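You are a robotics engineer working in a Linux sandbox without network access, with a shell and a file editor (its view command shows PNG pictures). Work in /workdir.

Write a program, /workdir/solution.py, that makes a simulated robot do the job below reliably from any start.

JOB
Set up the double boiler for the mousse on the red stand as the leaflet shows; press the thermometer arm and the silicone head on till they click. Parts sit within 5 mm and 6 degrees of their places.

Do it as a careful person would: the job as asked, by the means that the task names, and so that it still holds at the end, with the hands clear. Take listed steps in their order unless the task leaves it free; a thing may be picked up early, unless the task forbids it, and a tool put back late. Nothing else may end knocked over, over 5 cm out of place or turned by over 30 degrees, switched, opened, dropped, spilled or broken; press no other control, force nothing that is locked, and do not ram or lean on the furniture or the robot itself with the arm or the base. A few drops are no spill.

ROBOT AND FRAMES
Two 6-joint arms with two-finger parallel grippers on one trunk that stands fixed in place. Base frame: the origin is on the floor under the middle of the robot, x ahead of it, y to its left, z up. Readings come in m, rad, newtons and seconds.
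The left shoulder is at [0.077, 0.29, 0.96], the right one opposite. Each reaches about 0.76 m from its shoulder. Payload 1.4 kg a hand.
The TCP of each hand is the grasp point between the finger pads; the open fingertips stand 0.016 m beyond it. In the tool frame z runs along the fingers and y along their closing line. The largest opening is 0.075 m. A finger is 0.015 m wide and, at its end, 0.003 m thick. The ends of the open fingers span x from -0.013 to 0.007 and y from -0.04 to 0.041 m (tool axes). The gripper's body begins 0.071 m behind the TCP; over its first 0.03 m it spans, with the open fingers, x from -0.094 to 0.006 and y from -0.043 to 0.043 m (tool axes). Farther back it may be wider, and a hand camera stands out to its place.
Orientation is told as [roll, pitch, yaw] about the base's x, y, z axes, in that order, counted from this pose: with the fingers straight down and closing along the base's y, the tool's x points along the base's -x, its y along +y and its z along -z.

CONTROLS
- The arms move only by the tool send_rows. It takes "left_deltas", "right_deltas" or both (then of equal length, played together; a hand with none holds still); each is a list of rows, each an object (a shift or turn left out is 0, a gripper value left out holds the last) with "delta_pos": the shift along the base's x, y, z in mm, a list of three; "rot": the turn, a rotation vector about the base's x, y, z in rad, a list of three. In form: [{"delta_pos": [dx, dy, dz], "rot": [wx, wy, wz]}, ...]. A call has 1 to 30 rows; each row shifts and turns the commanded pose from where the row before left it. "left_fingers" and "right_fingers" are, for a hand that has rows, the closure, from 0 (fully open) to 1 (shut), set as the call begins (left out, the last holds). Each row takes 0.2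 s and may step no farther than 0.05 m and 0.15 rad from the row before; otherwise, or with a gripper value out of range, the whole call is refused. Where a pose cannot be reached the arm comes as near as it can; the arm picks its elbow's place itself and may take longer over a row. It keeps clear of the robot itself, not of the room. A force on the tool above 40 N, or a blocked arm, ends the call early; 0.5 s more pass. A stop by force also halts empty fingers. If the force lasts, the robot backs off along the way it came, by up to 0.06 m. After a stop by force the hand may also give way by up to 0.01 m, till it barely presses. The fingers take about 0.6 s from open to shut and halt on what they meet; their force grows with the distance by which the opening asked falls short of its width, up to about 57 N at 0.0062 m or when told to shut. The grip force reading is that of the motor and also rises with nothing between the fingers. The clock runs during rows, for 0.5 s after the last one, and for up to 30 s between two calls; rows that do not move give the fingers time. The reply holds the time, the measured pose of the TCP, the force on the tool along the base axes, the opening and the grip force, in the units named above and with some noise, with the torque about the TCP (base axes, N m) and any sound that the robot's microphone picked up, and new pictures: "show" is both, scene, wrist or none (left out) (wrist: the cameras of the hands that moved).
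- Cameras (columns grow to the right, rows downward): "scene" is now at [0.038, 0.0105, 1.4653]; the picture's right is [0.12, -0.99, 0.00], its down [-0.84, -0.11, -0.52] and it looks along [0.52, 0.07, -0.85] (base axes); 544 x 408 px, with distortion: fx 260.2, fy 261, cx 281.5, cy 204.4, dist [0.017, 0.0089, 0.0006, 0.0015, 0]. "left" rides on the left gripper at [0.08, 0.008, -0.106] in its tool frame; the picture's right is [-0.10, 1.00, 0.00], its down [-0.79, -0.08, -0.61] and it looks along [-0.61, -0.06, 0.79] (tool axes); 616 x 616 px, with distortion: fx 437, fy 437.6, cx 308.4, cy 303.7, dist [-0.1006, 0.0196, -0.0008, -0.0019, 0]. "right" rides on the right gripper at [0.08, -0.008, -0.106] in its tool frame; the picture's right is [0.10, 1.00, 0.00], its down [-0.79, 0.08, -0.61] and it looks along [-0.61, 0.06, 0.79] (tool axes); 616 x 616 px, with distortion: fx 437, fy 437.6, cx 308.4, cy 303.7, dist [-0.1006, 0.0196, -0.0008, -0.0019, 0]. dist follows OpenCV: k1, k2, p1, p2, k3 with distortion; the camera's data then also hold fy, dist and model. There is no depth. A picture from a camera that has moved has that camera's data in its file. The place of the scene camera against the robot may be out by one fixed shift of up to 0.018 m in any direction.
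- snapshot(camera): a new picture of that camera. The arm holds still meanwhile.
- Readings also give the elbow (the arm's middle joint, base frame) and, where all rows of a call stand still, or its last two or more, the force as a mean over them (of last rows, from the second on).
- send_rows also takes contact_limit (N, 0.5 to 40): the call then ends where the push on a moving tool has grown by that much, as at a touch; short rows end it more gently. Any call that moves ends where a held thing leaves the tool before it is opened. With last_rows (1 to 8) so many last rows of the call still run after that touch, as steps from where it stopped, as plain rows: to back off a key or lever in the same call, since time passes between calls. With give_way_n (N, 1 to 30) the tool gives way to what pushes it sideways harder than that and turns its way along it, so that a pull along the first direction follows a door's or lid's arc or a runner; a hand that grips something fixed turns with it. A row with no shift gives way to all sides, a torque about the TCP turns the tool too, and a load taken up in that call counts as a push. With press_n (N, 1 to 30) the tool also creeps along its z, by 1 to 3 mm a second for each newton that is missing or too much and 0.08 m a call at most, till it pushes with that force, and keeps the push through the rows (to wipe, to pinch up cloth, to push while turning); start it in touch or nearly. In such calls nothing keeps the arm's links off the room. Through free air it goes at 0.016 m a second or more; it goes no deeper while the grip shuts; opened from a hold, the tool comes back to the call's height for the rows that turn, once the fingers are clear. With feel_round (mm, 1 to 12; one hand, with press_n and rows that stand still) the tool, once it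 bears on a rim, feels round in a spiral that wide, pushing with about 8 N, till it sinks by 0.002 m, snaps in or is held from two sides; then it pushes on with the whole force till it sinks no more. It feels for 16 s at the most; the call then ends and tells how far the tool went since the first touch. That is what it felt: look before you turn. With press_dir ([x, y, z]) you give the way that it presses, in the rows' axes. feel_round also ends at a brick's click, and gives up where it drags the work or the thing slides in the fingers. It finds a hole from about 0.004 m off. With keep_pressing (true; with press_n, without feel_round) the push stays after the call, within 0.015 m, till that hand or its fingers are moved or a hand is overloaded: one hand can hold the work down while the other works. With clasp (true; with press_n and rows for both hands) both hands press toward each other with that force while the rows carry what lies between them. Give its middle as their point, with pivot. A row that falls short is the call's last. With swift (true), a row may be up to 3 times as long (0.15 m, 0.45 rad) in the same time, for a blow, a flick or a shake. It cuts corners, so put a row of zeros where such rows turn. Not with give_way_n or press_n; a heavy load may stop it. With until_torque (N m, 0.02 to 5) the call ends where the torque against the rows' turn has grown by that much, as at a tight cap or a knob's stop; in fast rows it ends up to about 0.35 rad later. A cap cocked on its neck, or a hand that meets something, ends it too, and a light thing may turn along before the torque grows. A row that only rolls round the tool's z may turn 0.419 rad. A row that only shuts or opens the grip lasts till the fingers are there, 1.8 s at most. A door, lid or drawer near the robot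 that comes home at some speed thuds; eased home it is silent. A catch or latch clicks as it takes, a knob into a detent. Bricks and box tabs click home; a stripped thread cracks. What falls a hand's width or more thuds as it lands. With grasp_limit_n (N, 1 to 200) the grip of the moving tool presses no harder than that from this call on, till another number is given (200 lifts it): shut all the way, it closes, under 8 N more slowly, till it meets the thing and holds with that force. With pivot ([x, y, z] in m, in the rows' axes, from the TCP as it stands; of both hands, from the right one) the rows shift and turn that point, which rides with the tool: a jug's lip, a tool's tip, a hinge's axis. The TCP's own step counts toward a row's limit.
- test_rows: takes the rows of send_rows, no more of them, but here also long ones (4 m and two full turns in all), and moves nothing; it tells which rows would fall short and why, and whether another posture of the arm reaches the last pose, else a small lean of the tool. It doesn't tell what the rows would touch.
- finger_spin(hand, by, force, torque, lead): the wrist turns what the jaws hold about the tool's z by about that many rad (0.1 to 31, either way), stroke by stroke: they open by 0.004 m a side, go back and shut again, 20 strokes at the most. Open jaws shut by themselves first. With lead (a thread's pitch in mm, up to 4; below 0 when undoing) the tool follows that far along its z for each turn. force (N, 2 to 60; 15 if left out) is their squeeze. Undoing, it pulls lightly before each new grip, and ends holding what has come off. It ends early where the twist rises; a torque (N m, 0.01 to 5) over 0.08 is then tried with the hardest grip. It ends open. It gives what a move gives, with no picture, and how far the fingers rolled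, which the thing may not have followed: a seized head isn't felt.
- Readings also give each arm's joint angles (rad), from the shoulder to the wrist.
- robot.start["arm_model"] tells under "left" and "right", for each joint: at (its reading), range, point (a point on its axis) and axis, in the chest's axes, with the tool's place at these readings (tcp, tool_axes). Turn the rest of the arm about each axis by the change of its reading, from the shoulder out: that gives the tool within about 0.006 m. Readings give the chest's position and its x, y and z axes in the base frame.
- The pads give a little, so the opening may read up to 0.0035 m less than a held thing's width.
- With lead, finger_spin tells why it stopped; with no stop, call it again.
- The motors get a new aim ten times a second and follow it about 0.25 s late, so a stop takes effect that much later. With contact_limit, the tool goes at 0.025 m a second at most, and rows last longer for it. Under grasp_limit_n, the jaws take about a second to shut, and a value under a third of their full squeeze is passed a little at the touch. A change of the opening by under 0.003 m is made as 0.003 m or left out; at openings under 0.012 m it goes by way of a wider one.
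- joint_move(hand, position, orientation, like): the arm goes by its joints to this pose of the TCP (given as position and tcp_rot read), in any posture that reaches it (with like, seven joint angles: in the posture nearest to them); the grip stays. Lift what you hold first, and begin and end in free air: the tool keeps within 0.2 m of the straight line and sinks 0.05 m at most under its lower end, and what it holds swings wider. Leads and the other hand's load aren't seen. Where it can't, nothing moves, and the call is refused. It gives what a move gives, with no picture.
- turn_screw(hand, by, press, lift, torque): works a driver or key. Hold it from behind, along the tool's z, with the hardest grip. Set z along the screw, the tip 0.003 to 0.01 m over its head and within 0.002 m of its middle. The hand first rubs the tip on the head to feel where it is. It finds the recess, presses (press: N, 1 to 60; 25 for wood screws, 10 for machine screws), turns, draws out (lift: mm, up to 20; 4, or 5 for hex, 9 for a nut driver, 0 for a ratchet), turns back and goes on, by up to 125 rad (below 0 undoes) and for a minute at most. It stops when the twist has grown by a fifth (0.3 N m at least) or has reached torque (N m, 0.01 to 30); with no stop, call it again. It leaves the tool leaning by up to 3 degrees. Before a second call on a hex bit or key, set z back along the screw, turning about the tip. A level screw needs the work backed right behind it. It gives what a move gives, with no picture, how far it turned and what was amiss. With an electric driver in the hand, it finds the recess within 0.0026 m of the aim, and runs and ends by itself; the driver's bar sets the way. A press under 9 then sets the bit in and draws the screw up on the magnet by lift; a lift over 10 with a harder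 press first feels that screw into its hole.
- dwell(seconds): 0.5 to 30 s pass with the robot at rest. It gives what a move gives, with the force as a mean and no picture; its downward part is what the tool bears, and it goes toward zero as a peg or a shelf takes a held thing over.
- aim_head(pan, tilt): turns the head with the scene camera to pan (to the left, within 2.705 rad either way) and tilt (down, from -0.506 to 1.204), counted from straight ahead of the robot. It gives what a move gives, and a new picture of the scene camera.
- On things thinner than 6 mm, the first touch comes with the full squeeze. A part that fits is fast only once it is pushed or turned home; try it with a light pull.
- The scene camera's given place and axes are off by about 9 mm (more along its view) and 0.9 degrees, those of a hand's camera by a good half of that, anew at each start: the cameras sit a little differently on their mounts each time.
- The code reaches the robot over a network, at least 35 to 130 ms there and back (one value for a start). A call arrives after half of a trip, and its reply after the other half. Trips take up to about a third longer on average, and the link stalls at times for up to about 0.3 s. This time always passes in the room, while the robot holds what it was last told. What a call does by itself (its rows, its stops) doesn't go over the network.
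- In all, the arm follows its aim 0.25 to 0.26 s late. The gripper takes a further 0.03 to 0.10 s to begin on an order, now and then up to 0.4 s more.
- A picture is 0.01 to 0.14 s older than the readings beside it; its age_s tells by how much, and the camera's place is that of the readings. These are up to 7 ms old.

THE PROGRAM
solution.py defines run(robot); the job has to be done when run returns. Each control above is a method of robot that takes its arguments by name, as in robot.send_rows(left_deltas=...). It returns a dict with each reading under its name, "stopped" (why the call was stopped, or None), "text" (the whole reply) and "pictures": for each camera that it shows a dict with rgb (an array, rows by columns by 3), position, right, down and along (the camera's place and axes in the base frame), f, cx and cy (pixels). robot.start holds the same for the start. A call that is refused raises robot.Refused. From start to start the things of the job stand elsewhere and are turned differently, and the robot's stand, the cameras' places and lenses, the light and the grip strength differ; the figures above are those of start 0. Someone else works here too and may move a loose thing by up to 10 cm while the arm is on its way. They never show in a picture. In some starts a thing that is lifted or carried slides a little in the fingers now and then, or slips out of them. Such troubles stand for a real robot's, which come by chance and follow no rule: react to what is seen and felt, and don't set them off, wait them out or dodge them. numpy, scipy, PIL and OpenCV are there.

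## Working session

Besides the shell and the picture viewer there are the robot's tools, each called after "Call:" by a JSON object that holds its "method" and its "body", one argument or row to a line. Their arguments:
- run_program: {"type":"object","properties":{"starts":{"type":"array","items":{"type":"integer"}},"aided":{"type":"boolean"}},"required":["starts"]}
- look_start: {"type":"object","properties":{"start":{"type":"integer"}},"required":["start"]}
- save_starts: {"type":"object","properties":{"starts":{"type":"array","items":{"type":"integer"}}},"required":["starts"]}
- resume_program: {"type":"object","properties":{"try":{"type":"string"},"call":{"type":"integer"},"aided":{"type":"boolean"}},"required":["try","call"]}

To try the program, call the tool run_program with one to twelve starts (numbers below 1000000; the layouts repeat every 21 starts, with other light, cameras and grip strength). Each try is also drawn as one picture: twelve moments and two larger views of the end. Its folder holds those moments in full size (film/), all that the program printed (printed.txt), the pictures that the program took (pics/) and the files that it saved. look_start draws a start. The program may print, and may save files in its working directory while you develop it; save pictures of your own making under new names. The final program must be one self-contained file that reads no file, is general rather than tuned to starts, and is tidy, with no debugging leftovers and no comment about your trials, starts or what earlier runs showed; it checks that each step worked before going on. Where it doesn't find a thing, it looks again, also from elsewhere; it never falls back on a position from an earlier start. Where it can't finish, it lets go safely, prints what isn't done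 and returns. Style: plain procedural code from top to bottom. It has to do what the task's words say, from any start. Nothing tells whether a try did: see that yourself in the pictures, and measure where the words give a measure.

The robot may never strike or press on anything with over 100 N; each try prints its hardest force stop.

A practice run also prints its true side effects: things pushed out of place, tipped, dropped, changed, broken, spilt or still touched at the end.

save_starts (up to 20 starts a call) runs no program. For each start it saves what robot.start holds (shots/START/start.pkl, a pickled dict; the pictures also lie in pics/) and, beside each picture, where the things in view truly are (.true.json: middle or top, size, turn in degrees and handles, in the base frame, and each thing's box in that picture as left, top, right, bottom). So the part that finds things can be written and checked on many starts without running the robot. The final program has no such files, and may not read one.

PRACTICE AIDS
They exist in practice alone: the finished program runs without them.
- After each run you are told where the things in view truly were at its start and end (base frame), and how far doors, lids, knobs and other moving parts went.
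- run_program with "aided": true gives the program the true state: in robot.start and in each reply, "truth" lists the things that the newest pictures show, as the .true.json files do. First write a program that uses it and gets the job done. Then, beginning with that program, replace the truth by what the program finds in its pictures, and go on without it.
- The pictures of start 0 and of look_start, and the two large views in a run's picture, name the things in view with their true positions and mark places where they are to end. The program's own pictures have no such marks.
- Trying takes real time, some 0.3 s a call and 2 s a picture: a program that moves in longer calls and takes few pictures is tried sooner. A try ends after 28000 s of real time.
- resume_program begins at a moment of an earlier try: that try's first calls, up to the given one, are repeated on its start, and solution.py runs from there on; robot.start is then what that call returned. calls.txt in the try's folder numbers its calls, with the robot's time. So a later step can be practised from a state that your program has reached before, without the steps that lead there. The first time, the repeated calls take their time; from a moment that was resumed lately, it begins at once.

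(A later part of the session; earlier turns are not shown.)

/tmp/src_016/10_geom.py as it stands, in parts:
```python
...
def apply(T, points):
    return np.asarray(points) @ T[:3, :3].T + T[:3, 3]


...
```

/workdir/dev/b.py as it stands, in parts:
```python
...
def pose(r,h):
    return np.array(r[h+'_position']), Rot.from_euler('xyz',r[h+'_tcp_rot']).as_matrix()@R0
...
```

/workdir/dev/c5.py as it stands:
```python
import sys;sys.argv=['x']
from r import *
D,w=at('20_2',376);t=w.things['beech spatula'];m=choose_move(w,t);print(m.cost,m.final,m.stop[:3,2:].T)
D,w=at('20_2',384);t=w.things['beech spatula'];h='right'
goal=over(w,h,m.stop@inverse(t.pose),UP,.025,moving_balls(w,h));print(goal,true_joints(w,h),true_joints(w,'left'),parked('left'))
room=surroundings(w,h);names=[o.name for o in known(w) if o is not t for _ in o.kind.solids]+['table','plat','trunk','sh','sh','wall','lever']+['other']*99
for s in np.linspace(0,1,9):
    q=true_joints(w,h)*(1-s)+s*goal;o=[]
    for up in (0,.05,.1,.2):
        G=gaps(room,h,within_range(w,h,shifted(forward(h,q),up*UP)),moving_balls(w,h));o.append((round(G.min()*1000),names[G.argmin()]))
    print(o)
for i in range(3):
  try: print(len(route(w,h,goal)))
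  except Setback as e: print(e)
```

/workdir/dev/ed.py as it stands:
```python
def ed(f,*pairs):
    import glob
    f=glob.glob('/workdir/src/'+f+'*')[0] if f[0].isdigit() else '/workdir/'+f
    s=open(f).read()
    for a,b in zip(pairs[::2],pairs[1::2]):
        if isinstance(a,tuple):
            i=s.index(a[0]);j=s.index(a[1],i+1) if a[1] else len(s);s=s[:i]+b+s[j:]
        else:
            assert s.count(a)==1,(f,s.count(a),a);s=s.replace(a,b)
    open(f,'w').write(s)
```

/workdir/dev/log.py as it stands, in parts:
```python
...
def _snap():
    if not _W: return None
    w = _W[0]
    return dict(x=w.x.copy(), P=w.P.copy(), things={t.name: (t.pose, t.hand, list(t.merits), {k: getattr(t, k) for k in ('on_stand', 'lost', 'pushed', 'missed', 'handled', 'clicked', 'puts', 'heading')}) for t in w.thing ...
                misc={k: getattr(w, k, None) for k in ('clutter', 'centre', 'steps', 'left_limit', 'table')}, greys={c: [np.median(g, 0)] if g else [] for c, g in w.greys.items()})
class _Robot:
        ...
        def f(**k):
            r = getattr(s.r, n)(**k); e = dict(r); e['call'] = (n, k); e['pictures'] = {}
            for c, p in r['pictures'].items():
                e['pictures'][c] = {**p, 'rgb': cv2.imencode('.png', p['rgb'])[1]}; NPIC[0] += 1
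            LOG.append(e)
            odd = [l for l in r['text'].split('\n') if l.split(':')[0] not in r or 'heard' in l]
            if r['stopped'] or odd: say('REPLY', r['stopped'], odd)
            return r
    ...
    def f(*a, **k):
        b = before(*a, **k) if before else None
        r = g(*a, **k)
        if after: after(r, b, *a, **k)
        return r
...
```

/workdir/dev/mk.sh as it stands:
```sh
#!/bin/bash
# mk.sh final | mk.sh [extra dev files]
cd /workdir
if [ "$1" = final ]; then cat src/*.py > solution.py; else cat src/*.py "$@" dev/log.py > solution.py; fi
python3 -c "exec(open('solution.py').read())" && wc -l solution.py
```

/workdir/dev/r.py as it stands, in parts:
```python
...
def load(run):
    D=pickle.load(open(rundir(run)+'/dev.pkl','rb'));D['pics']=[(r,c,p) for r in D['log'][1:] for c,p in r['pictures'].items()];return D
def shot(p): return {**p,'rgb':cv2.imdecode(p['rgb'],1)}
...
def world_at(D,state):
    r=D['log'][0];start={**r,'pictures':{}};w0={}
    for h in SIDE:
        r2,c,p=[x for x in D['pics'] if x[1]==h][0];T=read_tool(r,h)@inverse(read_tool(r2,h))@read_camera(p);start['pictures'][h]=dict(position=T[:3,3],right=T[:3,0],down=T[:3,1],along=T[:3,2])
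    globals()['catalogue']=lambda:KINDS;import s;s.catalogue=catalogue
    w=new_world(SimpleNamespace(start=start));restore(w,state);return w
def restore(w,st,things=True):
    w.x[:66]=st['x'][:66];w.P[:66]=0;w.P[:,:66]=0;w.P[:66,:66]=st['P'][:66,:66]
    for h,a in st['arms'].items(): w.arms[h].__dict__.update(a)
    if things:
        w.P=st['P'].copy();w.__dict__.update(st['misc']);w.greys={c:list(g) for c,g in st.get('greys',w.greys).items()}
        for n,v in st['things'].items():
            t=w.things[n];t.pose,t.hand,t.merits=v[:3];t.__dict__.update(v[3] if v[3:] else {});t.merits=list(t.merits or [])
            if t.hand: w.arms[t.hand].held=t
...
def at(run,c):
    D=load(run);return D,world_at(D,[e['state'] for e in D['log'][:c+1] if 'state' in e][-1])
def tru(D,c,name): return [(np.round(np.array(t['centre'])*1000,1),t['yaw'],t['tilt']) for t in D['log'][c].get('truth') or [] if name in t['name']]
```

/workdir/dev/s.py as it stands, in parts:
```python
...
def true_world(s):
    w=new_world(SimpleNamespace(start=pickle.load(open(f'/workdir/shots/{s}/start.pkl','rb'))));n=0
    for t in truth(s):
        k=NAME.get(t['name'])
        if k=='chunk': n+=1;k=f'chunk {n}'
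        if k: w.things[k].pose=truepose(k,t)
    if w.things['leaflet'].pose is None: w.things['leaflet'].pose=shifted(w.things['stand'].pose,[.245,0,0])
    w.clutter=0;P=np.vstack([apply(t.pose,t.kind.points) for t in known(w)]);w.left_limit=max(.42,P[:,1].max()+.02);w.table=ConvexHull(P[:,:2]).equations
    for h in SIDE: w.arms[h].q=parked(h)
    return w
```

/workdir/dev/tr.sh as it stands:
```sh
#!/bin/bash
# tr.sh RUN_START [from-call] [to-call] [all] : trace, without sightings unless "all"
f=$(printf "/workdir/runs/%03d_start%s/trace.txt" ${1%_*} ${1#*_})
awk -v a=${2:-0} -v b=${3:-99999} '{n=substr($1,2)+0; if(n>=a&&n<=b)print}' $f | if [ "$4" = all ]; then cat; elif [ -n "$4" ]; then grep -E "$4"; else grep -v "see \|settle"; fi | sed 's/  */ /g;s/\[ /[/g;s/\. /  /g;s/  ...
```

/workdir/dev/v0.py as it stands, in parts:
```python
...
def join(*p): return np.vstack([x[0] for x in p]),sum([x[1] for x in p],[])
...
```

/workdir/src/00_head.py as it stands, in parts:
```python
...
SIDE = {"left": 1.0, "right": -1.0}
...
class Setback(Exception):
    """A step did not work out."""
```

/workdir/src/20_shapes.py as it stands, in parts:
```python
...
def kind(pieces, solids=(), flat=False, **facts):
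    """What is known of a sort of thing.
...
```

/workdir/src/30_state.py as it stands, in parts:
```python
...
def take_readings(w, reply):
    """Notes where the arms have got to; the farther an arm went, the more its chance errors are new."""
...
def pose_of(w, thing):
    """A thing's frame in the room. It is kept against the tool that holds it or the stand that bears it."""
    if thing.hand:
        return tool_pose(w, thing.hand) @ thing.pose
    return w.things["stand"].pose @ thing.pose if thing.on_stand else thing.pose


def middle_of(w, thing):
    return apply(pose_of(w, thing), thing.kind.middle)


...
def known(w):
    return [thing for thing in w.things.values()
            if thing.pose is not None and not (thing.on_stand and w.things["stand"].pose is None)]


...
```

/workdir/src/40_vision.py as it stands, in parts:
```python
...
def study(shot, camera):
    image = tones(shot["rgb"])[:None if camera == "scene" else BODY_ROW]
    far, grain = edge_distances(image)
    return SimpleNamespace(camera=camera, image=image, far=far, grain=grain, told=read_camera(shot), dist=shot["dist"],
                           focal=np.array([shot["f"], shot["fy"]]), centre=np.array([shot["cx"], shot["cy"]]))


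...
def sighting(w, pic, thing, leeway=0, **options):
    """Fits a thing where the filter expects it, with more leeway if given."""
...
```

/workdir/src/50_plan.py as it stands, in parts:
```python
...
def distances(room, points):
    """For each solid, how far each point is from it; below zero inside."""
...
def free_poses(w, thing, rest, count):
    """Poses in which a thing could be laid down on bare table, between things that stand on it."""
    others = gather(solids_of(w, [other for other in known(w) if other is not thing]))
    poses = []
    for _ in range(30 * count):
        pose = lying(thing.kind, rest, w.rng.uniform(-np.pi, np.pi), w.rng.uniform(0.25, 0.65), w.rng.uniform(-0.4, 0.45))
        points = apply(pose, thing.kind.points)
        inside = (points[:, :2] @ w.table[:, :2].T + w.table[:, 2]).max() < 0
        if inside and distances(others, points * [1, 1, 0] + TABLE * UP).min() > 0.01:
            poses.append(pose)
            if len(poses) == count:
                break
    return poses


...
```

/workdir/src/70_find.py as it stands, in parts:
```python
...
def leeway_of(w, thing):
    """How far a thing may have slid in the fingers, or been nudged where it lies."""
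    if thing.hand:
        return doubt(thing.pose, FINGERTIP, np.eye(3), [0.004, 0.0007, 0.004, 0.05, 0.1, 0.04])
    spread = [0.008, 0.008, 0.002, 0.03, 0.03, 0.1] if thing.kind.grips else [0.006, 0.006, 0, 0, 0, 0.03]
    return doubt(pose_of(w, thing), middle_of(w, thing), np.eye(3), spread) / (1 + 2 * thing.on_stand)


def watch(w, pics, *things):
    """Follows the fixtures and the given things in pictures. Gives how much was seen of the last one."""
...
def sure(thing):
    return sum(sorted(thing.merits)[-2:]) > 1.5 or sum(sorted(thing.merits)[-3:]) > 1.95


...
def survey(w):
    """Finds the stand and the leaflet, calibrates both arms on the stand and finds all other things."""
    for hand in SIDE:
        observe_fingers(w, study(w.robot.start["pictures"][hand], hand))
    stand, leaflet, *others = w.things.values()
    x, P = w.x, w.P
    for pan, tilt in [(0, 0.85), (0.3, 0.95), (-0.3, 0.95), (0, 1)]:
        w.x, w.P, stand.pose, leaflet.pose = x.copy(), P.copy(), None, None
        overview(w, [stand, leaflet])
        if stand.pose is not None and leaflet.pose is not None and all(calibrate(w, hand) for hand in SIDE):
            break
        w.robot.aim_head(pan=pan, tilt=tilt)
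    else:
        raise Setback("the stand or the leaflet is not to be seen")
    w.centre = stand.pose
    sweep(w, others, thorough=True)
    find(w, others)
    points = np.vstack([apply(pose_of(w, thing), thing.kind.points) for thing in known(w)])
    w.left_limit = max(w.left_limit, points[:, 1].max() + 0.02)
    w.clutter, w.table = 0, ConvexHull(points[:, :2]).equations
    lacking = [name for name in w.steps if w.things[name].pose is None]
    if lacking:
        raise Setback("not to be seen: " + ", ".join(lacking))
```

```bash
cd /workdir/dev && python3 c5.py | tail -3; python3 - <<'E'
from ed import ed
ed('50','''    """Poses in which a thing could be laid down on bare table, between things that stand on it."""''',
'''    """Poses in which a thing could be laid down: where it was first found, or on bare table between the others."""''',
'''    poses = []
    for _ in range(30 * count):''','''    lay_so = abs(np.degrees(np.arccos(0.9999 * thing.first[2, 2])) - rest) < 10
    poses = [thing.first] if lay_so and distances(others, apply(thing.first, thing.kind.points)).min() > -0.003 else []
    for _ in range(30 * count):''')
ed('70','''        raise Setback("not to be seen: " + ", ".join(lacking))
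''','''        raise Setback("not to be seen: " + ", ".join(lacking))
    for thing in known(w):
        thing.first = pose_of(w, thing)
''')
ed('dev/s.py',"    for h in SIDE: w.arms","    for t in known(w): t.first=t.pose\n    for h in SIDE: w.arms")
ed('dev/r.py',"t.merits=list(t.merits or [])","t.merits=list(t.merits or []);t.first=getattr(t,'first',None) if getattr(t,'first',None) is not None else t.pose")
ed('dev/log.py',"{k: getattr(t, k) for k in ('on_stand',","{k: getattr(t, k, None) for k in ('first', 'on_stand',")
E
./tr.sh 20_1 0 45 "FOUND" | cut -c1-100; ./tr.sh 20_1 150 170 "see.*chunk 3";python3 - <<'E'
import sys;sys.argv=['x']
from r import *
for c in (151,157,162,167):
    D,w=at('20_1',c);print(w.things['chunk 3'].pose[:3,2:].T*[[1],[1000]])
print(tru(D,151,'chunk'),tru(D,0,'chunk'))
E
python3 r.py 20_1 "[65,66,67,68,69,70]" 6 260 "chunk 3"
```

```text
54
44
43
[3 p0] FOUND stand scene 0 [437.2 -46.6 821.5] [] tilt 0
[3 p0] FOUND leaflet scene 0 [689.1 -63 873 ] [] tilt 0
[23 p9] FOUND platter left 9 [309.1 -45.4 743.5] [0.83] tilt 0
[23 p9] FOUND pot left 9 [343.1 311.7 775.9] [0.69] tilt 0
[23 p9] FOUND cup left 9 [298.5 138.5 761.2] [0.87] tilt 0
[23 p9] FOUND chunk 1 left 9 [318.9 -182.2 747.8] [0.96] tilt 0
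[23 p9] FOUND chunk 2 left 9 [305.7 -21.1 755.4] [0.88] tilt 3
[23 p9] FOUND chunk 3 left 9 [293.4 60.4 755.5] [0.76] tilt 7
[25 p10] FOUND bowl left 10 [563 274.4 773.2] [0.7] tilt 0
[25 p10] FOUND th left 10 [190.9 313.5 751.4] [0.58] tilt 79
[29 p12] FOUND sp handle left 12 [700.7 150.6 744.9] [0.63] tilt 89
[31 p13] FOUND silicone head right 13 [338 -337.1 750 ] [0.77] tilt 88
[31 p13] FOUND th arm right 13 [431.6 -319.2 747.6] [0.79] tilt 1
[33 p14] FOUND rest right 14 [409.9 -383.9 793.5] [0.88] tilt 0
[33 p14] FOUND beech sp right 14 [410.3 -454.5 761.9] [0.73] tilt 89
[33 p14] FOUND sp handle right 14 [405.7 -394 763.5] [0.85] tilt 88
[35 p15] FOUND th right 15 [530.9 -311.4 757.3] [0.81] tilt 80
[43 p19] FOUND silicone head right 19 [328.2 -331.4 769.5] [1.0] tilt 91
[154 p65] see r65 chunk 3 m0.52 w0.46 s0 sh1.00 [0.2 0.2 0.3] [0 -0.5 0.4]
[154 p65] see r65 chunk 3 m0.52 w0.39 s0 sh1.00 wide [-0 0.3 -0.4] [0.5 -0.2 2.5]
[157 p66] see r66 chunk 3 m0.55 w0.49 s0 sh1.00 [0.1 0.3 0.7] [-0 -0.2 0.1]
[157 p66] see r66 chunk 3 m0.69 w0.62 s1 sh1.00 wide [0.6 1.9 -1.9] [-0.3 1.4 -2 ]
[159 p67] see r67 chunk 3 m0.55 w0.53 s0 sh1.00 [0 0.2 -0.2] [0.1 0.4 0.1]
[159 p67] see r67 chunk 3 m0.55 w0.47 s0 sh1.00 wide [-0.3 0.7 -0.4] [0.1 0.1 1.6]
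[162 p68] see r68 chunk 3 m0.63 w0.62 s0 sh1.00 [0.3 0.5 -0.6] [0.1 0.6 -0.3]
[162 p68] see r68 chunk 3 m0.67 w0.60 s0 sh1.00 wide [0.5 0.8 -1.1] [0.4 0.9 -0.9]
[164 p69] see r69 chunk 3 m0.53 w0.52 s0 sh1.00 [0.2 0.3 -0.7] [-0.1 0.1 0.2]
[164 p69] see r69 chunk 3 m0.69 w0.64 s1 sh1.00 wide [1.1 0.9 -2.4] [-1.5 0.8 -2.5]
[166 p70] see r70 chunk 3 m0.50 w0.45 s0 sh1.00 [-0 -0.1 0 ] [-0.2 -0.2 0.1]
[166 p70] see r70 chunk 3 m0.63 w0.50 s2 sh1.00 wide [0.4 2.9 -3.5] [-1.9 -0.1 0.5]
[[ -0.06   0.11   0.99]
 [292.36  59.12 746.54]]
[[ -0.06   0.11   0.99]
 [292.26  59.17 746.55]]
[[ -0.03   0.1    0.99]
 [292.83  60.9  744.87]]
[[ -0.     0.12   0.99]
 [293.99  61.91 742.55]]
[(array([491.,  17., 795.]), -123.0, 0), (array([311.,  55., 752.]), -115.0, 18), (array([468.,  56., 795.]), 89.0, 0)] [(array([320., -27., 756.]), -162.0, 0), (array([311.,  55., 752.]), -115.0, 18), (array([ 330., -189.,  748.]), 83.0, 0)]
```

View /workdir/dev/v.jpg

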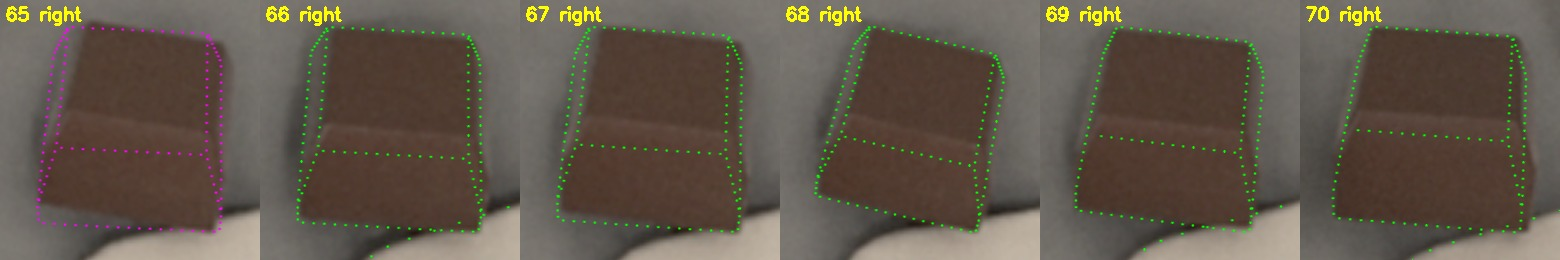

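```bash
cd /workdir/dev && python3 - <<'E'
from ed import ed
ed('70','''    spread = [0.008, 0.008, 0.002, 0.03, 0.03, 0.1] if thing.kind.grips else [0.006, 0.006, 0, 0, 0, 0.03]
''','''    height, tilt = (0.002, 0.03) if thing.kind.vessel else (0.006, 0.004 / thing.kind.radius)
    spread = [0.008, 0.008, height, tilt, tilt, 0.1] if thing.kind.grips else [0.006, 0.006, 0, 0, 0, 0.03]
''',
'None if sure(thing) else leeway_of(w, thing), least','None if sure(thing) and thing.kind.vessel else leeway_of(w, thing), least')
E
cat > rp.py <<'E'
# rp.py RUN "[pics]" thing : replays watch on pictures, keeping the thing's pose from the first
from r import *
D=load(sys.argv[1]);I=eval(sys.argv[2]);n=sys.argv[3];w=world_at(D,D['pics'][I[0]][0]['state']);t=w.things[n]
for i in I:
    r,c,p=D['pics'][i];take_readings(w,r);[a.__dict__.update(r['state']['arms'][h]) for h,a in w.arms.items()];pic=study(shot(p),c);s=watch(w,[pic],t);f=sighting(w,pic,t,tries=0);T=pose_of(w,t)
    print(i,c,round(s,2),f and round(f.match,2),middle_of(w,t)*1000,'tilt',round(np.degrees(np.arccos(T[2,2]*.99999))))
E
python3 rp.py 20_1 "range(65,71)" "chunk 3"; python3 rp.py 20_1 "range(14,19)" "silicone head"; ./mk.sh dev/fb.py
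```

```text
65 right 1.0 0.77 [293.91  62.62 749.92] tilt 15
66 right 1.0 0.88 [292.72  61.12 753.35] tilt 20
67 right 1.0 0.79 [292.46  60.75 754.45] tilt 20
68 right 1.0 0.81 [292.47  60.79 754.38] tilt 21
69 right 1.0 0.76 [292.44  60.74 754.34] tilt 20
70 right 1.0 0.76 [292.41  60.76 754.28] tilt 20
14 right 1.0 0.99 [ 329.48 -330.89  765.4 ] tilt 88
15 right 0 None [ 328.63 -330.53  764.93] tilt 89
16 right 0 None [ 329.02 -330.45  764.75] tilt 89
17 right 1.0 0.87 [ 328.84 -330.62  766.14] tilt 89
18 left 0 None [ 328.71 -330.65  766.33] tilt 89
2077 solution.py
```

Call:
{"method": "run_program", "body": {
  "starts": [21,24,25,26,27,28],
  "aided": true
}}

```text
start 21: the program crashed; ended at 624 s after 251 calls; force stops 0; side effects: none; picture: runs/021_start21/film.png
truly, at the start (base frame, m): pot stand middle [0.584, 0.036, 0.821], turned -89.0 degrees; small steel pot middle [0.444, 0.349, 0.776], turned 135.0 degrees; small glass bowl middle [0.71, 0.372, 0.773], turned -86.0 degrees; chocolate chunk middle [0.367, -0.037, 0.748], turned -179.0 degrees; chocolate chunk middle [0.378, 0.022, 0.752], turned 34.0 degrees; chocolate chunk middle [0.422, -0.107, 0.752], turned -161.0 degrees; yolk cup middle [0.424, 0.135, 0.761], turned -91.0 degrees; beech spatula middle [0.545, -0.397, 0.763], turned -94.0 degrees; spatula handle middle [0.553, -0.337, 0.764], turned -94.0 degrees; dial thermometer middle [0.603, -0.191, 0.758], turned -176.0 degrees; silicone head middle [0.492, -0.262, 0.765], turned -94.0 degrees; thermometer arm middle [0.413, -0.154, 0.747], turned -180.0 degrees; chocolate platter middle [0.423, 0.0, 0.744], turned -90.0 degrees; utensil rest middle [0.56, -0.329, 0.793], turned -94.0 degrees
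truly, at the end (base frame, m): pot stand middle [0.584, 0.036, 0.821], turned -89.0 degrees; small steel pot middle [0.584, 0.119, 0.784], turned 88.0 degrees; small glass bowl middle [0.585, 0.118, 0.815], turned -97.0 degrees; chocolate chunk middle [0.584, 0.138, 0.795], turned 89.0 degrees; chocolate chunk middle [0.603, 0.108, 0.795], turned -30.0 degrees; chocolate chunk middle [0.564, 0.109, 0.795], turned -60.0 degrees; yolk cup middle [0.424, 0.135, 0.761], turned -91.0 degrees; beech spatula middle [0.545, -0.397, 0.763], turned -94.0 degrees; spatula handle middle [0.553, -0.337, 0.764], turned -94.0 degrees; dial thermometer middle [0.603, -0.191, 0.758], turned -176.0 degrees; silicone head middle [0.492, -0.262, 0.765], turned -94.0 degrees; thermometer arm middle [0.413, -0.154, 0.747], turned -180.0 degrees; chocolate platter middle [0.423, 0.0, 0.744], turned -90.0 degrees; double boiler leaflet middle [0.813, 0.02, 0.873], turned -96.0 degrees; door lever middle [0.239, 0.522, 1.021], turned to -0.0 degrees (shut 0.0, open 40.0)
truly, parts that move: door lever turns from 0 (shut) to 40 (open) degrees: -0 at the start, -0 to -0 on the way, -0 at the end
Traceback (most recent call last):
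  File "solution.py", line 2074, in run
    try: _run(_Robot(robot))
         ~~~~^^^^^^^^^^^^^^^
  File "solution.py", line 1978, in run
    assemble(w)
    ~~~~~~~~^^^
  File "solution.py", line 1971, in assemble
    bring(w, part)
    ~~~~~^^^^^^^^^
  File "solution.py", line 1946, in bring
    put_in(w, thing, move)
    ~~~~~~^^^^^^^^^^^^^^^^
  File "solution.py", line 2051, in f
    if after: after(r, b, *a, **k)
              ~~~~~^^^^^^^^^^^^^^^
  File "solution.py", line 2065, in <lambda>
    _wrap('put_in', lambda r, b, w, t, *a: say('PLACED', t.name, place_error(w, t) * [1e3, 1e3, 1e3, 57.3, 57.3, 57.3], 'click' * t.clicked, 'MISSED' * t.missed))
                                                                                                                                             ~~~~~~~~~^~~~~~~~~~
TypeError: can't multiply sequence by non-int of type 'numpy.bool'

start 24: the program ran to its end; ended at 1473 s after 785 calls; force stops 0; side effects: none; picture: runs/021_start24/film.png
truly, at the start (base frame, m): pot stand middle [0.523, 0.042, 0.821], turned -90.0 degrees; small steel pot middle [0.4, 0.393, 0.776], turned -95.0 degrees; small glass bowl middle [0.623, 0.362, 0.773], turned -90.0 degrees; chocolate chunk middle [0.398, -0.113, 0.748], turned -21.0 degrees; chocolate chunk middle [0.644, 0.126, 0.748], turned -89.0 degrees; chocolate chunk middle [0.332, 0.074, 0.753], turned 61.0 degrees; yolk cup middle [0.365, 0.211, 0.761], turned -98.0 degrees; beech spatula middle [0.506, -0.359, 0.763], turned -84.0 degrees; spatula handle middle [0.504, -0.299, 0.764], turned -84.0 degrees; dial thermometer middle [0.526, -0.239, 0.759], turned 77.0 degrees; silicone head middle [0.431, -0.235, 0.765], turned -84.0 degrees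; thermometer arm middle [0.33, -0.239, 0.747], turned -88.0 degrees; chocolate platter middle [0.373, 0.05, 0.744], turned -90.0 degrees; utensil rest middle [0.509, -0.29, 0.793], turned -84.0 degrees
truly, at the end (base frame, m): pot stand middle [0.522, 0.041, 0.821], turned -90.0 degrees; small steel pot middle [0.521, 0.123, 0.784], turned 92.0 degrees; small glass bowl middle [0.52, 0.122, 0.815], turned -85.0 degrees; chocolate chunk middle [0.522, 0.147, 0.795], turned -89.0 degrees; chocolate chunk middle [0.503, 0.113, 0.795], turned -60.0 degrees; chocolate chunk middle [0.544, 0.113, 0.795], turned 148.0 degrees; yolk cup middle [0.482, -0.057, 0.769], turned -128.0 degrees; beech spatula middle [0.574, -0.026, 0.863], turned -90.0 degrees; spatula handle middle [0.575, -0.09, 0.837], turned -90.0 degrees; dial thermometer middle [0.523, 0.088, 0.867], turned 171.0 degrees; silicone head middle [0.575, -0.091, 0.936], turned -91.0 degrees; thermometer arm middle [0.523, 0.052, 0.897], turned -90.0 degrees; door lever middle [0.189, 0.572, 1.021], turned to -0.0 degrees (shut 0.0, open 40.0); utensil rest middle [0.509, -0.29, 0.793], turned -84.0 degrees; chocolate platter middle [0.373, 0.05, 0.744], turned -90.0 degrees
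truly, parts that move: door lever turns from 0 (shut) to 40 (open) degrees: -0 at the start, -0 to -0 on the way, -0 at the end
the bowl slipped out of the fingers
the chunk 2 does not go in
the fingers did not get hold of the spatula handle
Not done: spatula handle, silicone head

start 25: the program ran to its end; ended at 970 s after 451 calls; force stops 0; side effects: none; picture: runs/021_start25/film.png
truly, at the start (base frame, m): pot stand middle [0.48, 0.068, 0.821], turned -90.0 degrees; small steel pot middle [0.369, 0.451, 0.776], turned -39.0 degrees; small glass bowl middle [0.597, 0.413, 0.773], turned -6.0 degrees; chocolate chunk middle [0.351, -0.096, 0.748], turned 89.0 degrees; chocolate chunk middle [0.348, 0.219, 0.748], turned 3.0 degrees; chocolate chunk middle [0.321, 0.174, 0.756], turned -86.0 degrees; yolk cup middle [0.313, 0.281, 0.761], turned -93.0 degrees; beech spatula middle [0.514, -0.312, 0.763], turned -91.0 degrees; spatula handle middle [0.501, -0.254, 0.764], turned -108.0 degrees; dial thermometer middle [0.66, -0.206, 0.755], turned -74.0 degrees; silicone head middle [0.455, -0.179, 0.765], turned -91.0 degrees; thermometer arm middle [0.552, -0.181, 0.755], turned 179.0 degrees; chocolate platter middle [0.323, 0.1, 0.744], turned -90.0 degrees; utensil rest middle [0.526, -0.244, 0.793], turned -91.0 degrees
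truly, at the end (base frame, m): pot stand middle [0.48, 0.068, 0.821], turned -90.0 degrees; small steel pot middle [0.48, 0.153, 0.784], turned -91.0 degrees; small glass bowl middle [0.48, 0.152, 0.815], turned -17.0 degrees; chocolate chunk middle [0.5, 0.14, 0.795], turned 148.0 degrees; chocolate chunk middle [0.482, 0.177, 0.795], turned 0.0 degrees; chocolate chunk middle [0.458, 0.14, 0.795], turned 30.0 degrees; yolk cup middle [0.439, -0.029, 0.769], turned -161.0 degrees; beech spatula middle [0.532, 0.001, 0.863], turned -92.0 degrees; spatula handle middle [0.531, -0.063, 0.837], turned -91.0 degrees; dial thermometer middle [0.48, 0.117, 0.867], turned -106.0 degrees; silicone head middle [0.531, -0.063, 0.936], turned -92.0 degrees; thermometer arm middle [0.48, 0.08, 0.897], turned -90.0 degrees; utensil rest middle [0.526, -0.24, 0.793], turned -90.0 degrees; chocolate platter middle [0.323, 0.1, 0.744], turned -90.0 degrees; door lever middle [0.139, 0.622, 1.021], turned to -0.0 degrees (shut 0.0, open 40.0)
truly, parts that move: door lever turns from 0 (shut) to 40 (open) degrees: -0 at the start, -0 to -0 on the way, -0 at the end
the fingers did not get hold of the thermometer
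The double boiler is set up.

start 26: the program ran to its end; ended at 1368 s after 648 calls; force stops 0; side effects: none; picture: runs/021_start26/film.png
truly, at the start (base frame, m): pot stand middle [0.549, 0.037, 0.821], turned -93.0 degrees; small steel pot middle [0.41, 0.443, 0.776], turned -177.0 degrees; small glass bowl middle [0.654, 0.392, 0.773], turned -56.0 degrees; chocolate chunk middle [0.405, 0.133, 0.753], turned -11.0 degrees; chocolate chunk middle [0.385, 0.027, 0.756], turned -11.0 degrees; chocolate chunk middle [0.384, -0.12, 0.748], turned -27.0 degrees; yolk cup middle [0.435, 0.276, 0.761], turned -68.0 degrees; beech spatula middle [0.46, -0.347, 0.763], turned -91.0 degrees; spatula handle middle [0.465, -0.287, 0.764], turned -91.0 degrees; dial thermometer middle [0.602, -0.288, 0.755], turned 123.0 degrees; silicone head middle [0.4, -0.215, 0.765], turned -91.0 degrees; thermometer arm middle [0.498, -0.217, 0.755], turned 179.0 degrees; chocolate platter middle [0.366, 0.076, 0.744], turned -90.0 degrees; utensil rest middle [0.471, -0.279, 0.793], turned -91.0 degrees; door lever middle [0.189, 0.572, 1.021], turned to -0.0 degrees (shut 0.0, open 40.0)
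truly, at the end (base frame, m): pot stand middle [0.538, 0.089, 0.821], turned -92.0 degrees; small steel pot middle [0.541, 0.173, 0.784], turned 88.0 degrees; small glass bowl middle [0.54, 0.173, 0.815], turned -46.0 degrees; chocolate chunk middle [0.521, 0.162, 0.795], turned 26.0 degrees; chocolate chunk middle [0.543, 0.194, 0.795], turned -92.0 degrees; chocolate chunk middle [0.562, 0.161, 0.795], turned -33.0 degrees; yolk cup middle [0.492, -0.005, 0.769], turned -56.0 degrees; beech spatula middle [0.587, 0.02, 0.863], turned -92.0 degrees; spatula handle middle [0.585, -0.045, 0.837], turned -92.0 degrees; dial thermometer middle [0.539, 0.136, 0.867], turned -176.0 degrees; silicone head middle [0.584, -0.045, 0.936], turned -91.0 degrees; thermometer arm middle [0.538, 0.1, 0.897], turned -92.0 degrees; door lever middle [0.189, 0.572, 1.021], turned to -0.0 degrees (shut 0.0, open 40.0); utensil rest middle [0.471, -0.279, 0.793], turned -91.0 degrees; chocolate platter middle [0.367, 0.077, 0.744], turned -90.0 degrees
truly, parts that move: door lever turns from 0 (shut) to 40 (open) degrees: -0 at the start, -0 to -0 on the way, -0 at the end
the fingers did not get hold of the chunk 2
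the fingers did not get hold of the beech spatula
The double boiler is set up.

start 27: the program ran to its end; ended at 1156 s after 567 calls; force stops 0; side effects: none; picture: runs/021_start27/film.png
truly, at the start (base frame, m): pot stand middle [0.603, 0.102, 0.821], turned -92.0 degrees; small steel pot middle [0.44, 0.44, 0.776], turned 33.0 degrees; small glass bowl middle [0.694, 0.436, 0.773], turned -5.0 degrees; chocolate chunk middle [0.471, 0.248, 0.748], turned 3.0 degrees; chocolate chunk middle [0.388, -0.028, 0.748], turned -142.0 degrees; chocolate chunk middle [0.407, 0.142, 0.756], turned 172.0 degrees; yolk cup middle [0.405, 0.28, 0.761], turned -171.0 degrees; beech spatula middle [0.508, -0.284, 0.763], turned -90.0 degrees; spatula handle middle [0.512, -0.227, 0.764], turned -92.0 degrees; dial thermometer middle [0.531, -0.198, 0.808], turned 10.0 degrees; silicone head middle [0.446, -0.153, 0.765], turned -90.0 degrees; thermometer arm middle [0.741, -0.298, 0.747], turned -150.0 degrees; chocolate platter middle [0.431, 0.108, 0.744], turned -80.0 degrees; utensil rest middle [0.518, -0.216, 0.793], turned -90.0 degrees
truly, at the end (base frame, m): pot stand middle [0.587, 0.116, 0.821], turned -87.0 degrees; small steel pot middle [0.584, 0.198, 0.784], turned -90.0 degrees; small glass bowl middle [0.583, 0.198, 0.815], turned -14.0 degrees; chocolate chunk middle [0.566, 0.188, 0.795], turned -149.0 degrees; chocolate chunk middle [0.604, 0.187, 0.795], turned -119.0 degrees; chocolate chunk middle [0.582, 0.222, 0.795], turned -178.0 degrees; yolk cup middle [0.55, 0.018, 0.769], turned -106.0 degrees; beech spatula middle [0.508, -0.284, 0.763], turned -90.0 degrees; spatula handle middle [0.512, -0.227,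 0.764], turned -92.0 degrees; dial thermometer middle [0.531, -0.198, 0.808], turned 10.0 degrees; silicone head middle [0.446, -0.153, 0.765], turned -90.0 degrees; thermometer arm middle [0.586, 0.127, 0.895], turned -87.0 degrees; door lever middle [0.239, 0.622, 1.021], turned to -0.0 degrees (shut 0.0, open 40.0); utensil rest middle [0.518, -0.216, 0.793], turned -90.0 degrees; chocolate platter middle [0.431, 0.108, 0.744], turned -80.0 degrees
truly, parts that move: door lever turns from 0 (shut) to 40 (open) degrees: -0 at the start, -0 to -0 on the way, -0 at the end
the thermometer arm could not be put in its place
Not done: thermometer arm, thermometer, spatula handle, silicone head, beech spatula

start 28: the program ran to its end; ended at 1167 s after 525 calls; force stops 0; side effects: none; picture: runs/021_start28/film.png
truly, at the start (base frame, m): pot stand middle [0.477, 0.028, 0.821], turned -90.0 degrees; small steel pot middle [0.324, 0.447, 0.776], turned -74.0 degrees; small glass bowl middle [0.641, 0.381, 0.773], turned -177.0 degrees; chocolate chunk middle [0.596, 0.105, 0.748], turned -58.0 degrees; chocolate chunk middle [0.341, -0.15, 0.748], turned 165.0 degrees; chocolate chunk middle [0.297, 0.175, 0.748], turned 163.0 degrees; yolk cup middle [0.442, 0.285, 0.761], turned -14.0 degrees; beech spatula middle [0.406, -0.363, 0.763], turned -89.0 degrees; spatula handle middle [0.409, -0.303, 0.764], turned -89.0 degrees; dial thermometer middle [0.446, -0.224, 0.759], turned -66.0 degrees; silicone head middle [0.341, -0.233, 0.765], turned -89.0 degrees; thermometer arm middle [0.633, -0.23, 0.747], turned 116.0 degrees; chocolate platter middle [0.343, 0.033, 0.744], turned -91.0 degrees; utensil rest middle [0.414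, -0.295, 0.793], turned -89.0 degrees; door lever middle [0.139, 0.572, 1.021], turned to -0.0 degrees (shut 0.0, open 40.0); double boiler leaflet middle [0.727, 0.05, 0.873], turned -90.0 degrees
truly, at the end (base frame, m): pot stand middle [0.477, 0.028, 0.821], turned -90.0 degrees; small steel pot middle [0.477, 0.111, 0.784], turned 91.0 degrees; small glass bowl middle [0.477, 0.11, 0.815], turned 116.0 degrees; chocolate chunk middle [0.454, 0.097, 0.795], turned 30.0 degrees; chocolate chunk middle [0.478, 0.135, 0.795], turned 179.0 degrees; chocolate chunk middle [0.498, 0.098, 0.795], turned -119.0 degrees; yolk cup middle [0.436, -0.069, 0.769], turned 5.0 degrees; beech spatula middle [0.528, -0.04, 0.863], turned -92.0 degrees; spatula handle middle [0.528, -0.104, 0.837], turned -89.0 degrees; dial thermometer middle [0.475, 0.075, 0.867], turned 118.0 degrees; silicone head middle [0.528, -0.104, 0.936], turned -88.0 degrees; thermometer arm middle [0.476, 0.039, 0.897], turned -89.0 degrees; utensil rest middle [0.414, -0.295, 0.793], turned -89.0 degrees; door lever middle [0.139, 0.572, 1.021], turned to -0.0 degrees (shut 0.0, open 40.0); chocolate platter middle [0.343, 0.033, 0.744], turned -91.0 degrees
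truly, parts that move: door lever turns from 0 (shut) to 40 (open) degrees: -0 at the start, -0 to -0 on the way, -0 at the end
the thermometer arm lies differently
The double boiler is set up.
```

```bash
cd /workdir/dev && sed -i "s/'click' \* t.clicked, 'MISSED' \* t.missed/'click' * bool(t.clicked), 'MISSED' * bool(t.missed)/" log.py && cat m1.py | head -20; python3 m1.py 21_24 21_25 21_26 21_27 21_28; ./tr.sh 21_27 250 600 "MOVE|SETBACK|REPLY|AGAIN d|press|PLACED|sink"| head -40
```

```text
# when did things truly move (aided runs)
from r import *
for run in sys.argv[1:]:
    D=load(run);last={};print('==',run)
    for i,e in enumerate(D['log']):
        seen={}
        for t in e.get('truth') or []:
            n=NAME.get(t['name'])
            if not n or n=='chunk': continue
            v=np.r_[np.array(t['centre'])*1000,t['yaw'],t['tilt']]
            if n in last and (np.linalg.norm((v-last[n][0])[:3])>4 or abs(v[3]-last[n][0][3])>3) and (n in('stand','rest','platter','leaflet') or 'all' in run or not last[n][2]):
                print(n,'calls',last[n][1],'-',i,'t',round(e['t']),last[n][0].round(),'->',v.round());last[n]=(v,i,True)
            last[n]=(v,i,last.get(n,[0,0,False])[2])
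== 21_24
pot calls 73 - 74 t 258 [399. 394. 776. -96.   0.] -> [400. 394. 802. -96.   2.]
bowl calls 103 - 104 t 313 [624. 362. 775. -88.   3.] -> [625. 366. 773. -82.   0.]
cup calls 513 - 514 t 988 [365. 211. 761. -98.   0.] -> [365. 210. 787. -98.   1.]
thermometer arm calls 540 - 541 t 1043 [ 330. -240.  748.  -87.    0.] -> [ 327. -234.  766.  -87.    2.]
thermometer calls 586 - 587 t 1122 [ 526. -238.  760.   77.   80.] -> [ 525. -238.  788.   77.   81.]
spatula handle calls 660 - 661 t 1251 [ 503. -299.  764.  -84.   90.] -> [ 505. -299.  799.  -84.   90.]
silicone head calls 710 - 711 t 1336 [ 432. -236.  766.  -84.   90.] -> [ 432. -236.  796.  -84.   90.]
beech spatula calls 757 - 758 t 1421 [ 506. -359.  763.  -84.   90.] -> [ 507. -359.  802.  -84.   89.]
== 21_25
pot calls 53 - 54 t 237 [369. 452. 776. -40.   0.] -> [366. 451. 808. -40.   1.]
bowl calls 84 - 85 t 297 [599. 413. 773.  -7.   0.] -> [597. 413. 798.  -7.   3.]
cup calls 201 - 202 t 526 [311. 282. 761. -92.   0.] -> [310. 278. 784. -92.   1.]
thermometer arm calls 229 - 230 t 576 [ 552. -181.  755.  179.    0.] -> [ 553. -181.  789.  179.    0.]
thermometer calls 259 - 260 t 635 [ 660. -206.  755.  -74.   75.] -> [ 676. -214.  766.  -88.   88.]
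spatula handle calls 353 - 354 t 798 [ 501. -252.  764. -107.   91.] -> [ 500. -252.  790. -107.   92.]
silicone head calls 388 - 389 t 858 [ 456. -178.  767.  -91.   90.] -> [ 456. -178.  800.  -91.   90.]
beech spatula calls 424 - 425 t 922 [ 515. -311.  763.  -93.   90.] -> [ 515. -311.  798.  -93.   90.]
== 21_26
stand calls 18 - 19 t 55 [549.  37. 821. -93.   0.] -> [538.  89. 821. -92.   0.]
pot calls 79 - 80 t 306 [ 412.  444.  776. -180.    0.] -> [ 410.  444.  805. -180.    1.]
bowl calls 111 - 112 t 363 [654. 392. 773. -56.   0.] -> [650. 392. 793. -56.   4.]
cup calls 285 - 286 t 707 [437. 277. 761. -68.   0.] -> [435. 277. 794. -68.   0.]
thermometer arm calls 311 - 312 t 760 [ 498. -217.  755.  179.    0.] -> [ 497. -205.  755.  161.    0.]
thermometer calls 449 - 450 t 983 [ 603. -288.  755.  123.   84.] -> [ 602. -288.  789.  123.   85.]
spatula handle calls 506 - 507 t 1086 [ 465. -287.  765.  -91.   90.] -> [ 463. -288.  798.  -91.   90.]
silicone head calls 536 - 537 t 1145 [ 400. -216.  766.  -91.   90.] -> [ 399. -216.  800.  -91.   91.]
beech spatula calls 580 - 581 t 1228 [ 460. -347.  763.  -91.   90.] -> [ 533. -350.  762.  -90.   98.]
== 21_27
pot calls 59 - 60 t 264 [440. 440. 776.  33.   0.] -> [438. 439. 802.  33.   2.]
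bowl calls 87 - 88 t 318 [692. 437. 773.  -3.   0.] -> [690. 436. 800.  -3.   2.]
cup calls 268 - 269 t 647 [ 405.  280.  761. -171.    0.] -> [ 404.  280.  795. -171.    0.]
thermometer arm calls 304 - 305 t 705 [ 742. -299.  747. -149.    0.] -> [ 741. -299.  778. -149.    0.]
stand calls 464 - 465 t 973 [603. 102. 821. -91.   0.] -> [596. 109. 821. -90.   0.]
stand calls 528 - 529 t 1082 [596. 109. 821. -90.   0.] -> [587. 116. 821. -87.   0.]
== 21_28
pot calls 76 - 77 t 297 [324. 448. 776. -75.   0.] -> [325. 449. 806. -75.   2.]
bowl calls 107 - 108 t 356 [ 642.  381.  773. -176.    0.] -> [ 635.  379.  791. -177.    4.]
cup calls 285 - 286 t 706 [443. 285. 761. -14.   0.] -> [443. 285. 797. -14.   0.]
thermometer arm calls 315 - 316 t 768 [ 633. -230.  747.  116.    0.] -> [ 625. -233.  747.  132.    1.]
thermometer calls 393 - 394 t 902 [ 446. -223.  759.  -66.   80.] -> [ 445. -223.  792.  -66.   80.]
spatula handle calls 440 - 441 t 996 [ 409. -303.  765.  -89.   90.] -> [ 416. -303.  802.  -89.   89.]
silicone head calls 467 - 468 t 1052 [ 341. -234.  766.  -89.   90.] -> [ 343. -233.  802.  -89.   89.]
beech spatula calls 501 - 502 t 1119 [ 405. -363.  763.  -89.   90.] -> [ 406. -363.  796.  -89.   91.]
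[252 p104] sink to 0 push 3: [-0.6 0 -1.5 0 0.1 0 ] F [-3.9, 1.3, 2.5]
[256 p106] PLACED chunk 3 [-0 -0.1 -1 0.2 -0.3 -0 ] 
[256 p106] MOVE cup left final True cost 1.7 grip [0 0 29.] from [406 271.3 740 ] to [553.5 -7 748.3] q [-6 34 113 37 55 -96.] [32 58 69 19 89 -1.]
[283 p116] sink to 0 push 3: [1.6 0.1 -1.3 -0 -0.4 0 ] F [0.3, -0.3, 7.5]
[287 p118] PLACED cup [-0.6 0.3 -0.8 -0.2 -0.2 0 ] 
[287 p118] MOVE th arm right final False cost 15.7 grip [0 1 7.] from [693.5 -333.6 741.9] to [416.6 -86.2 740 ] q [-8 73 46 24 66 -27.] [25 32 133 -26 70 -22.]
[312 p123] sink to 0 push 1.5: [1.9 4.2 4.5 1.2 -0.6 0.1] F [-1.2, -1.6, 3.9]
[315 p123] MOVE th arm left final True cost 6.9 grip [0 75.3 7 ] from [421.1 -83.6 745.4] to [598.4 60.7 889.4] q [27 55 81 24 44 -65.] [7 48 61 40 48 -48.]
[373 p139] sink to 3 push 3: [0.6 -0 0.4 0.1 0 -0.2] F [-4.6, 0.4, 1.5]
[375 p139] sink to 0 push 3: [0.8 0.3 -0.1 -0 -0 0.1] F [-0.1, -0.3, 1.4]
[379 p141] PLACED th arm [2.4 0.6 -1.7 -5.9 2 0.6] MISSED
[381 p142] AGAIN done th arm [0.5 -0.5 -3.6] [3 0.1 -5.3 -5.7 3.4 0.1]
[391 p143] REPLY stopped in row 11 (left hand): the arm was blocked (hand on something outside); the commanded pose is now the measured one []
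[391 p143] press False [(917.7, 3), (914.8, 1), (913.8, 1), (910.2, 0), (906.1, 2)]
[394 p144] AGAIN done th arm [-0.3 0.2 -0.2] [0.4 -0.4 -3 -6.2 0.3 -0.4]
[394 p144] MOVE th arm left final True cost 6.9 grip [0 75.3 7 ] from [598.5 59.9 890.8] to [598.4 60.8 889.6] q [5 49 65 34 42 -46.] [7 48 61 40 48 -48.]
[424 p156] sink to 3 push 3: [-0.2 -0.6 5.5 -0 -0.1 -0 ] F [0.1, 0.4, 1.7]
[426 p156] sink to 0 push 3: [0.1 -0.4 0.5 0.1 0.5 -0 ] F [-7.7, 0.7, 2.5]
[430 p158] PLACED th arm [2.5 1.6 -2.2 -5.8 2.4 0.7] MISSED
[432 p159] AGAIN done rest [-0 0 -0.] 
[434 p160] AGAIN done th arm [-2.8 -1.3 1 ] [-0.3 0.2 -1.2 -6.1 2.5 -0.2]
[445 p161] REPLY stopped in row 9 (left hand): the arm was blocked (hand on something outside); the commanded pose is now the measured one []
[445 p161] press False [(917.0, 3), (917.5, 1), (916.7, 2), (915.8, -2), (904.6, 4)]
[448 p162] AGAIN done th arm [-0.5 1 -0.5] [0.5 -0.4 -3.4 -6.3 0.1 -0.3]
[448 p162] MOVE th arm left final True cost 6.9 grip [0 75.3 7 ] from [598.7 59.7 890.5] to [598.5 60.7 889.6] q [5 49 65 34 42 -46.] [7 48 62 40 48 -48.]
[488 p178] sink to 3 push 3: [-0.4 0.9 -2.7 0.2 0.7 0.3] F [-0.7, 0.1, 4.2]
[490 p178] sink to 0 push 3: [-0.4 0.6 -2.5 0.2 0.8 0.1] F [-7.0, 0.3, 1.6]
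[494 p180] PLACED th arm [3.2 0.7 -2.7 -5.4 2.2 1.5] MISSED
[496 p181] AGAIN done rest [0 0.1 0 ] 
[498 p182] AGAIN done th arm [-3.3 -0.7 -0.8] [-0 -0.1 -3.5 -6.2 -1.7 0 ]
[509 p183] REPLY stopped in row 10 (left hand): the arm was blocked (hand on something outside); the commanded pose is now the measured one []
[509 p183] press False [(916.8, 2), (917.2, 2), (914.6, 0), (914.4, -1), (907.0, 4)]
[512 p184] AGAIN done th arm [-0.3 1 -0.4] [0.2 -0.4 -3.3 -6.3 -0.4 -0.6]
[512 p184] MOVE th arm left final True cost 6.5 grip [0 75.3 7 ] from [592.1 67.2 890.6] to [592.4 68.2 889.6] q [5 45 73 29 42 -44.] [7 44 68 36 49 -46.]
[543 p192] sink to 3 push 3: [-0.9 0.4 -0.7 0.6 0.7 0.4] F [8.0, -0.1, 0.4]
[545 p192] sink to 0 push 3: [-0.2 0.4 -1.4 0 0.5 0.1] F [-3.8, -0.9, 1.8]
[549 p194] PLACED th arm [0.3 -1.9 -1.9 -5.7 1 -0.3] MISSED
[551 p195] AGAIN done leaflet [24.5 5.9 -0.1] 
[553 p196] AGAIN done rest [0 0.1 0 ] 
[555 p197] AGAIN done th arm [-0.2 1.6 -0.3] [0.1 -0.4 -2.2 -5.6 1 -0.2]
```

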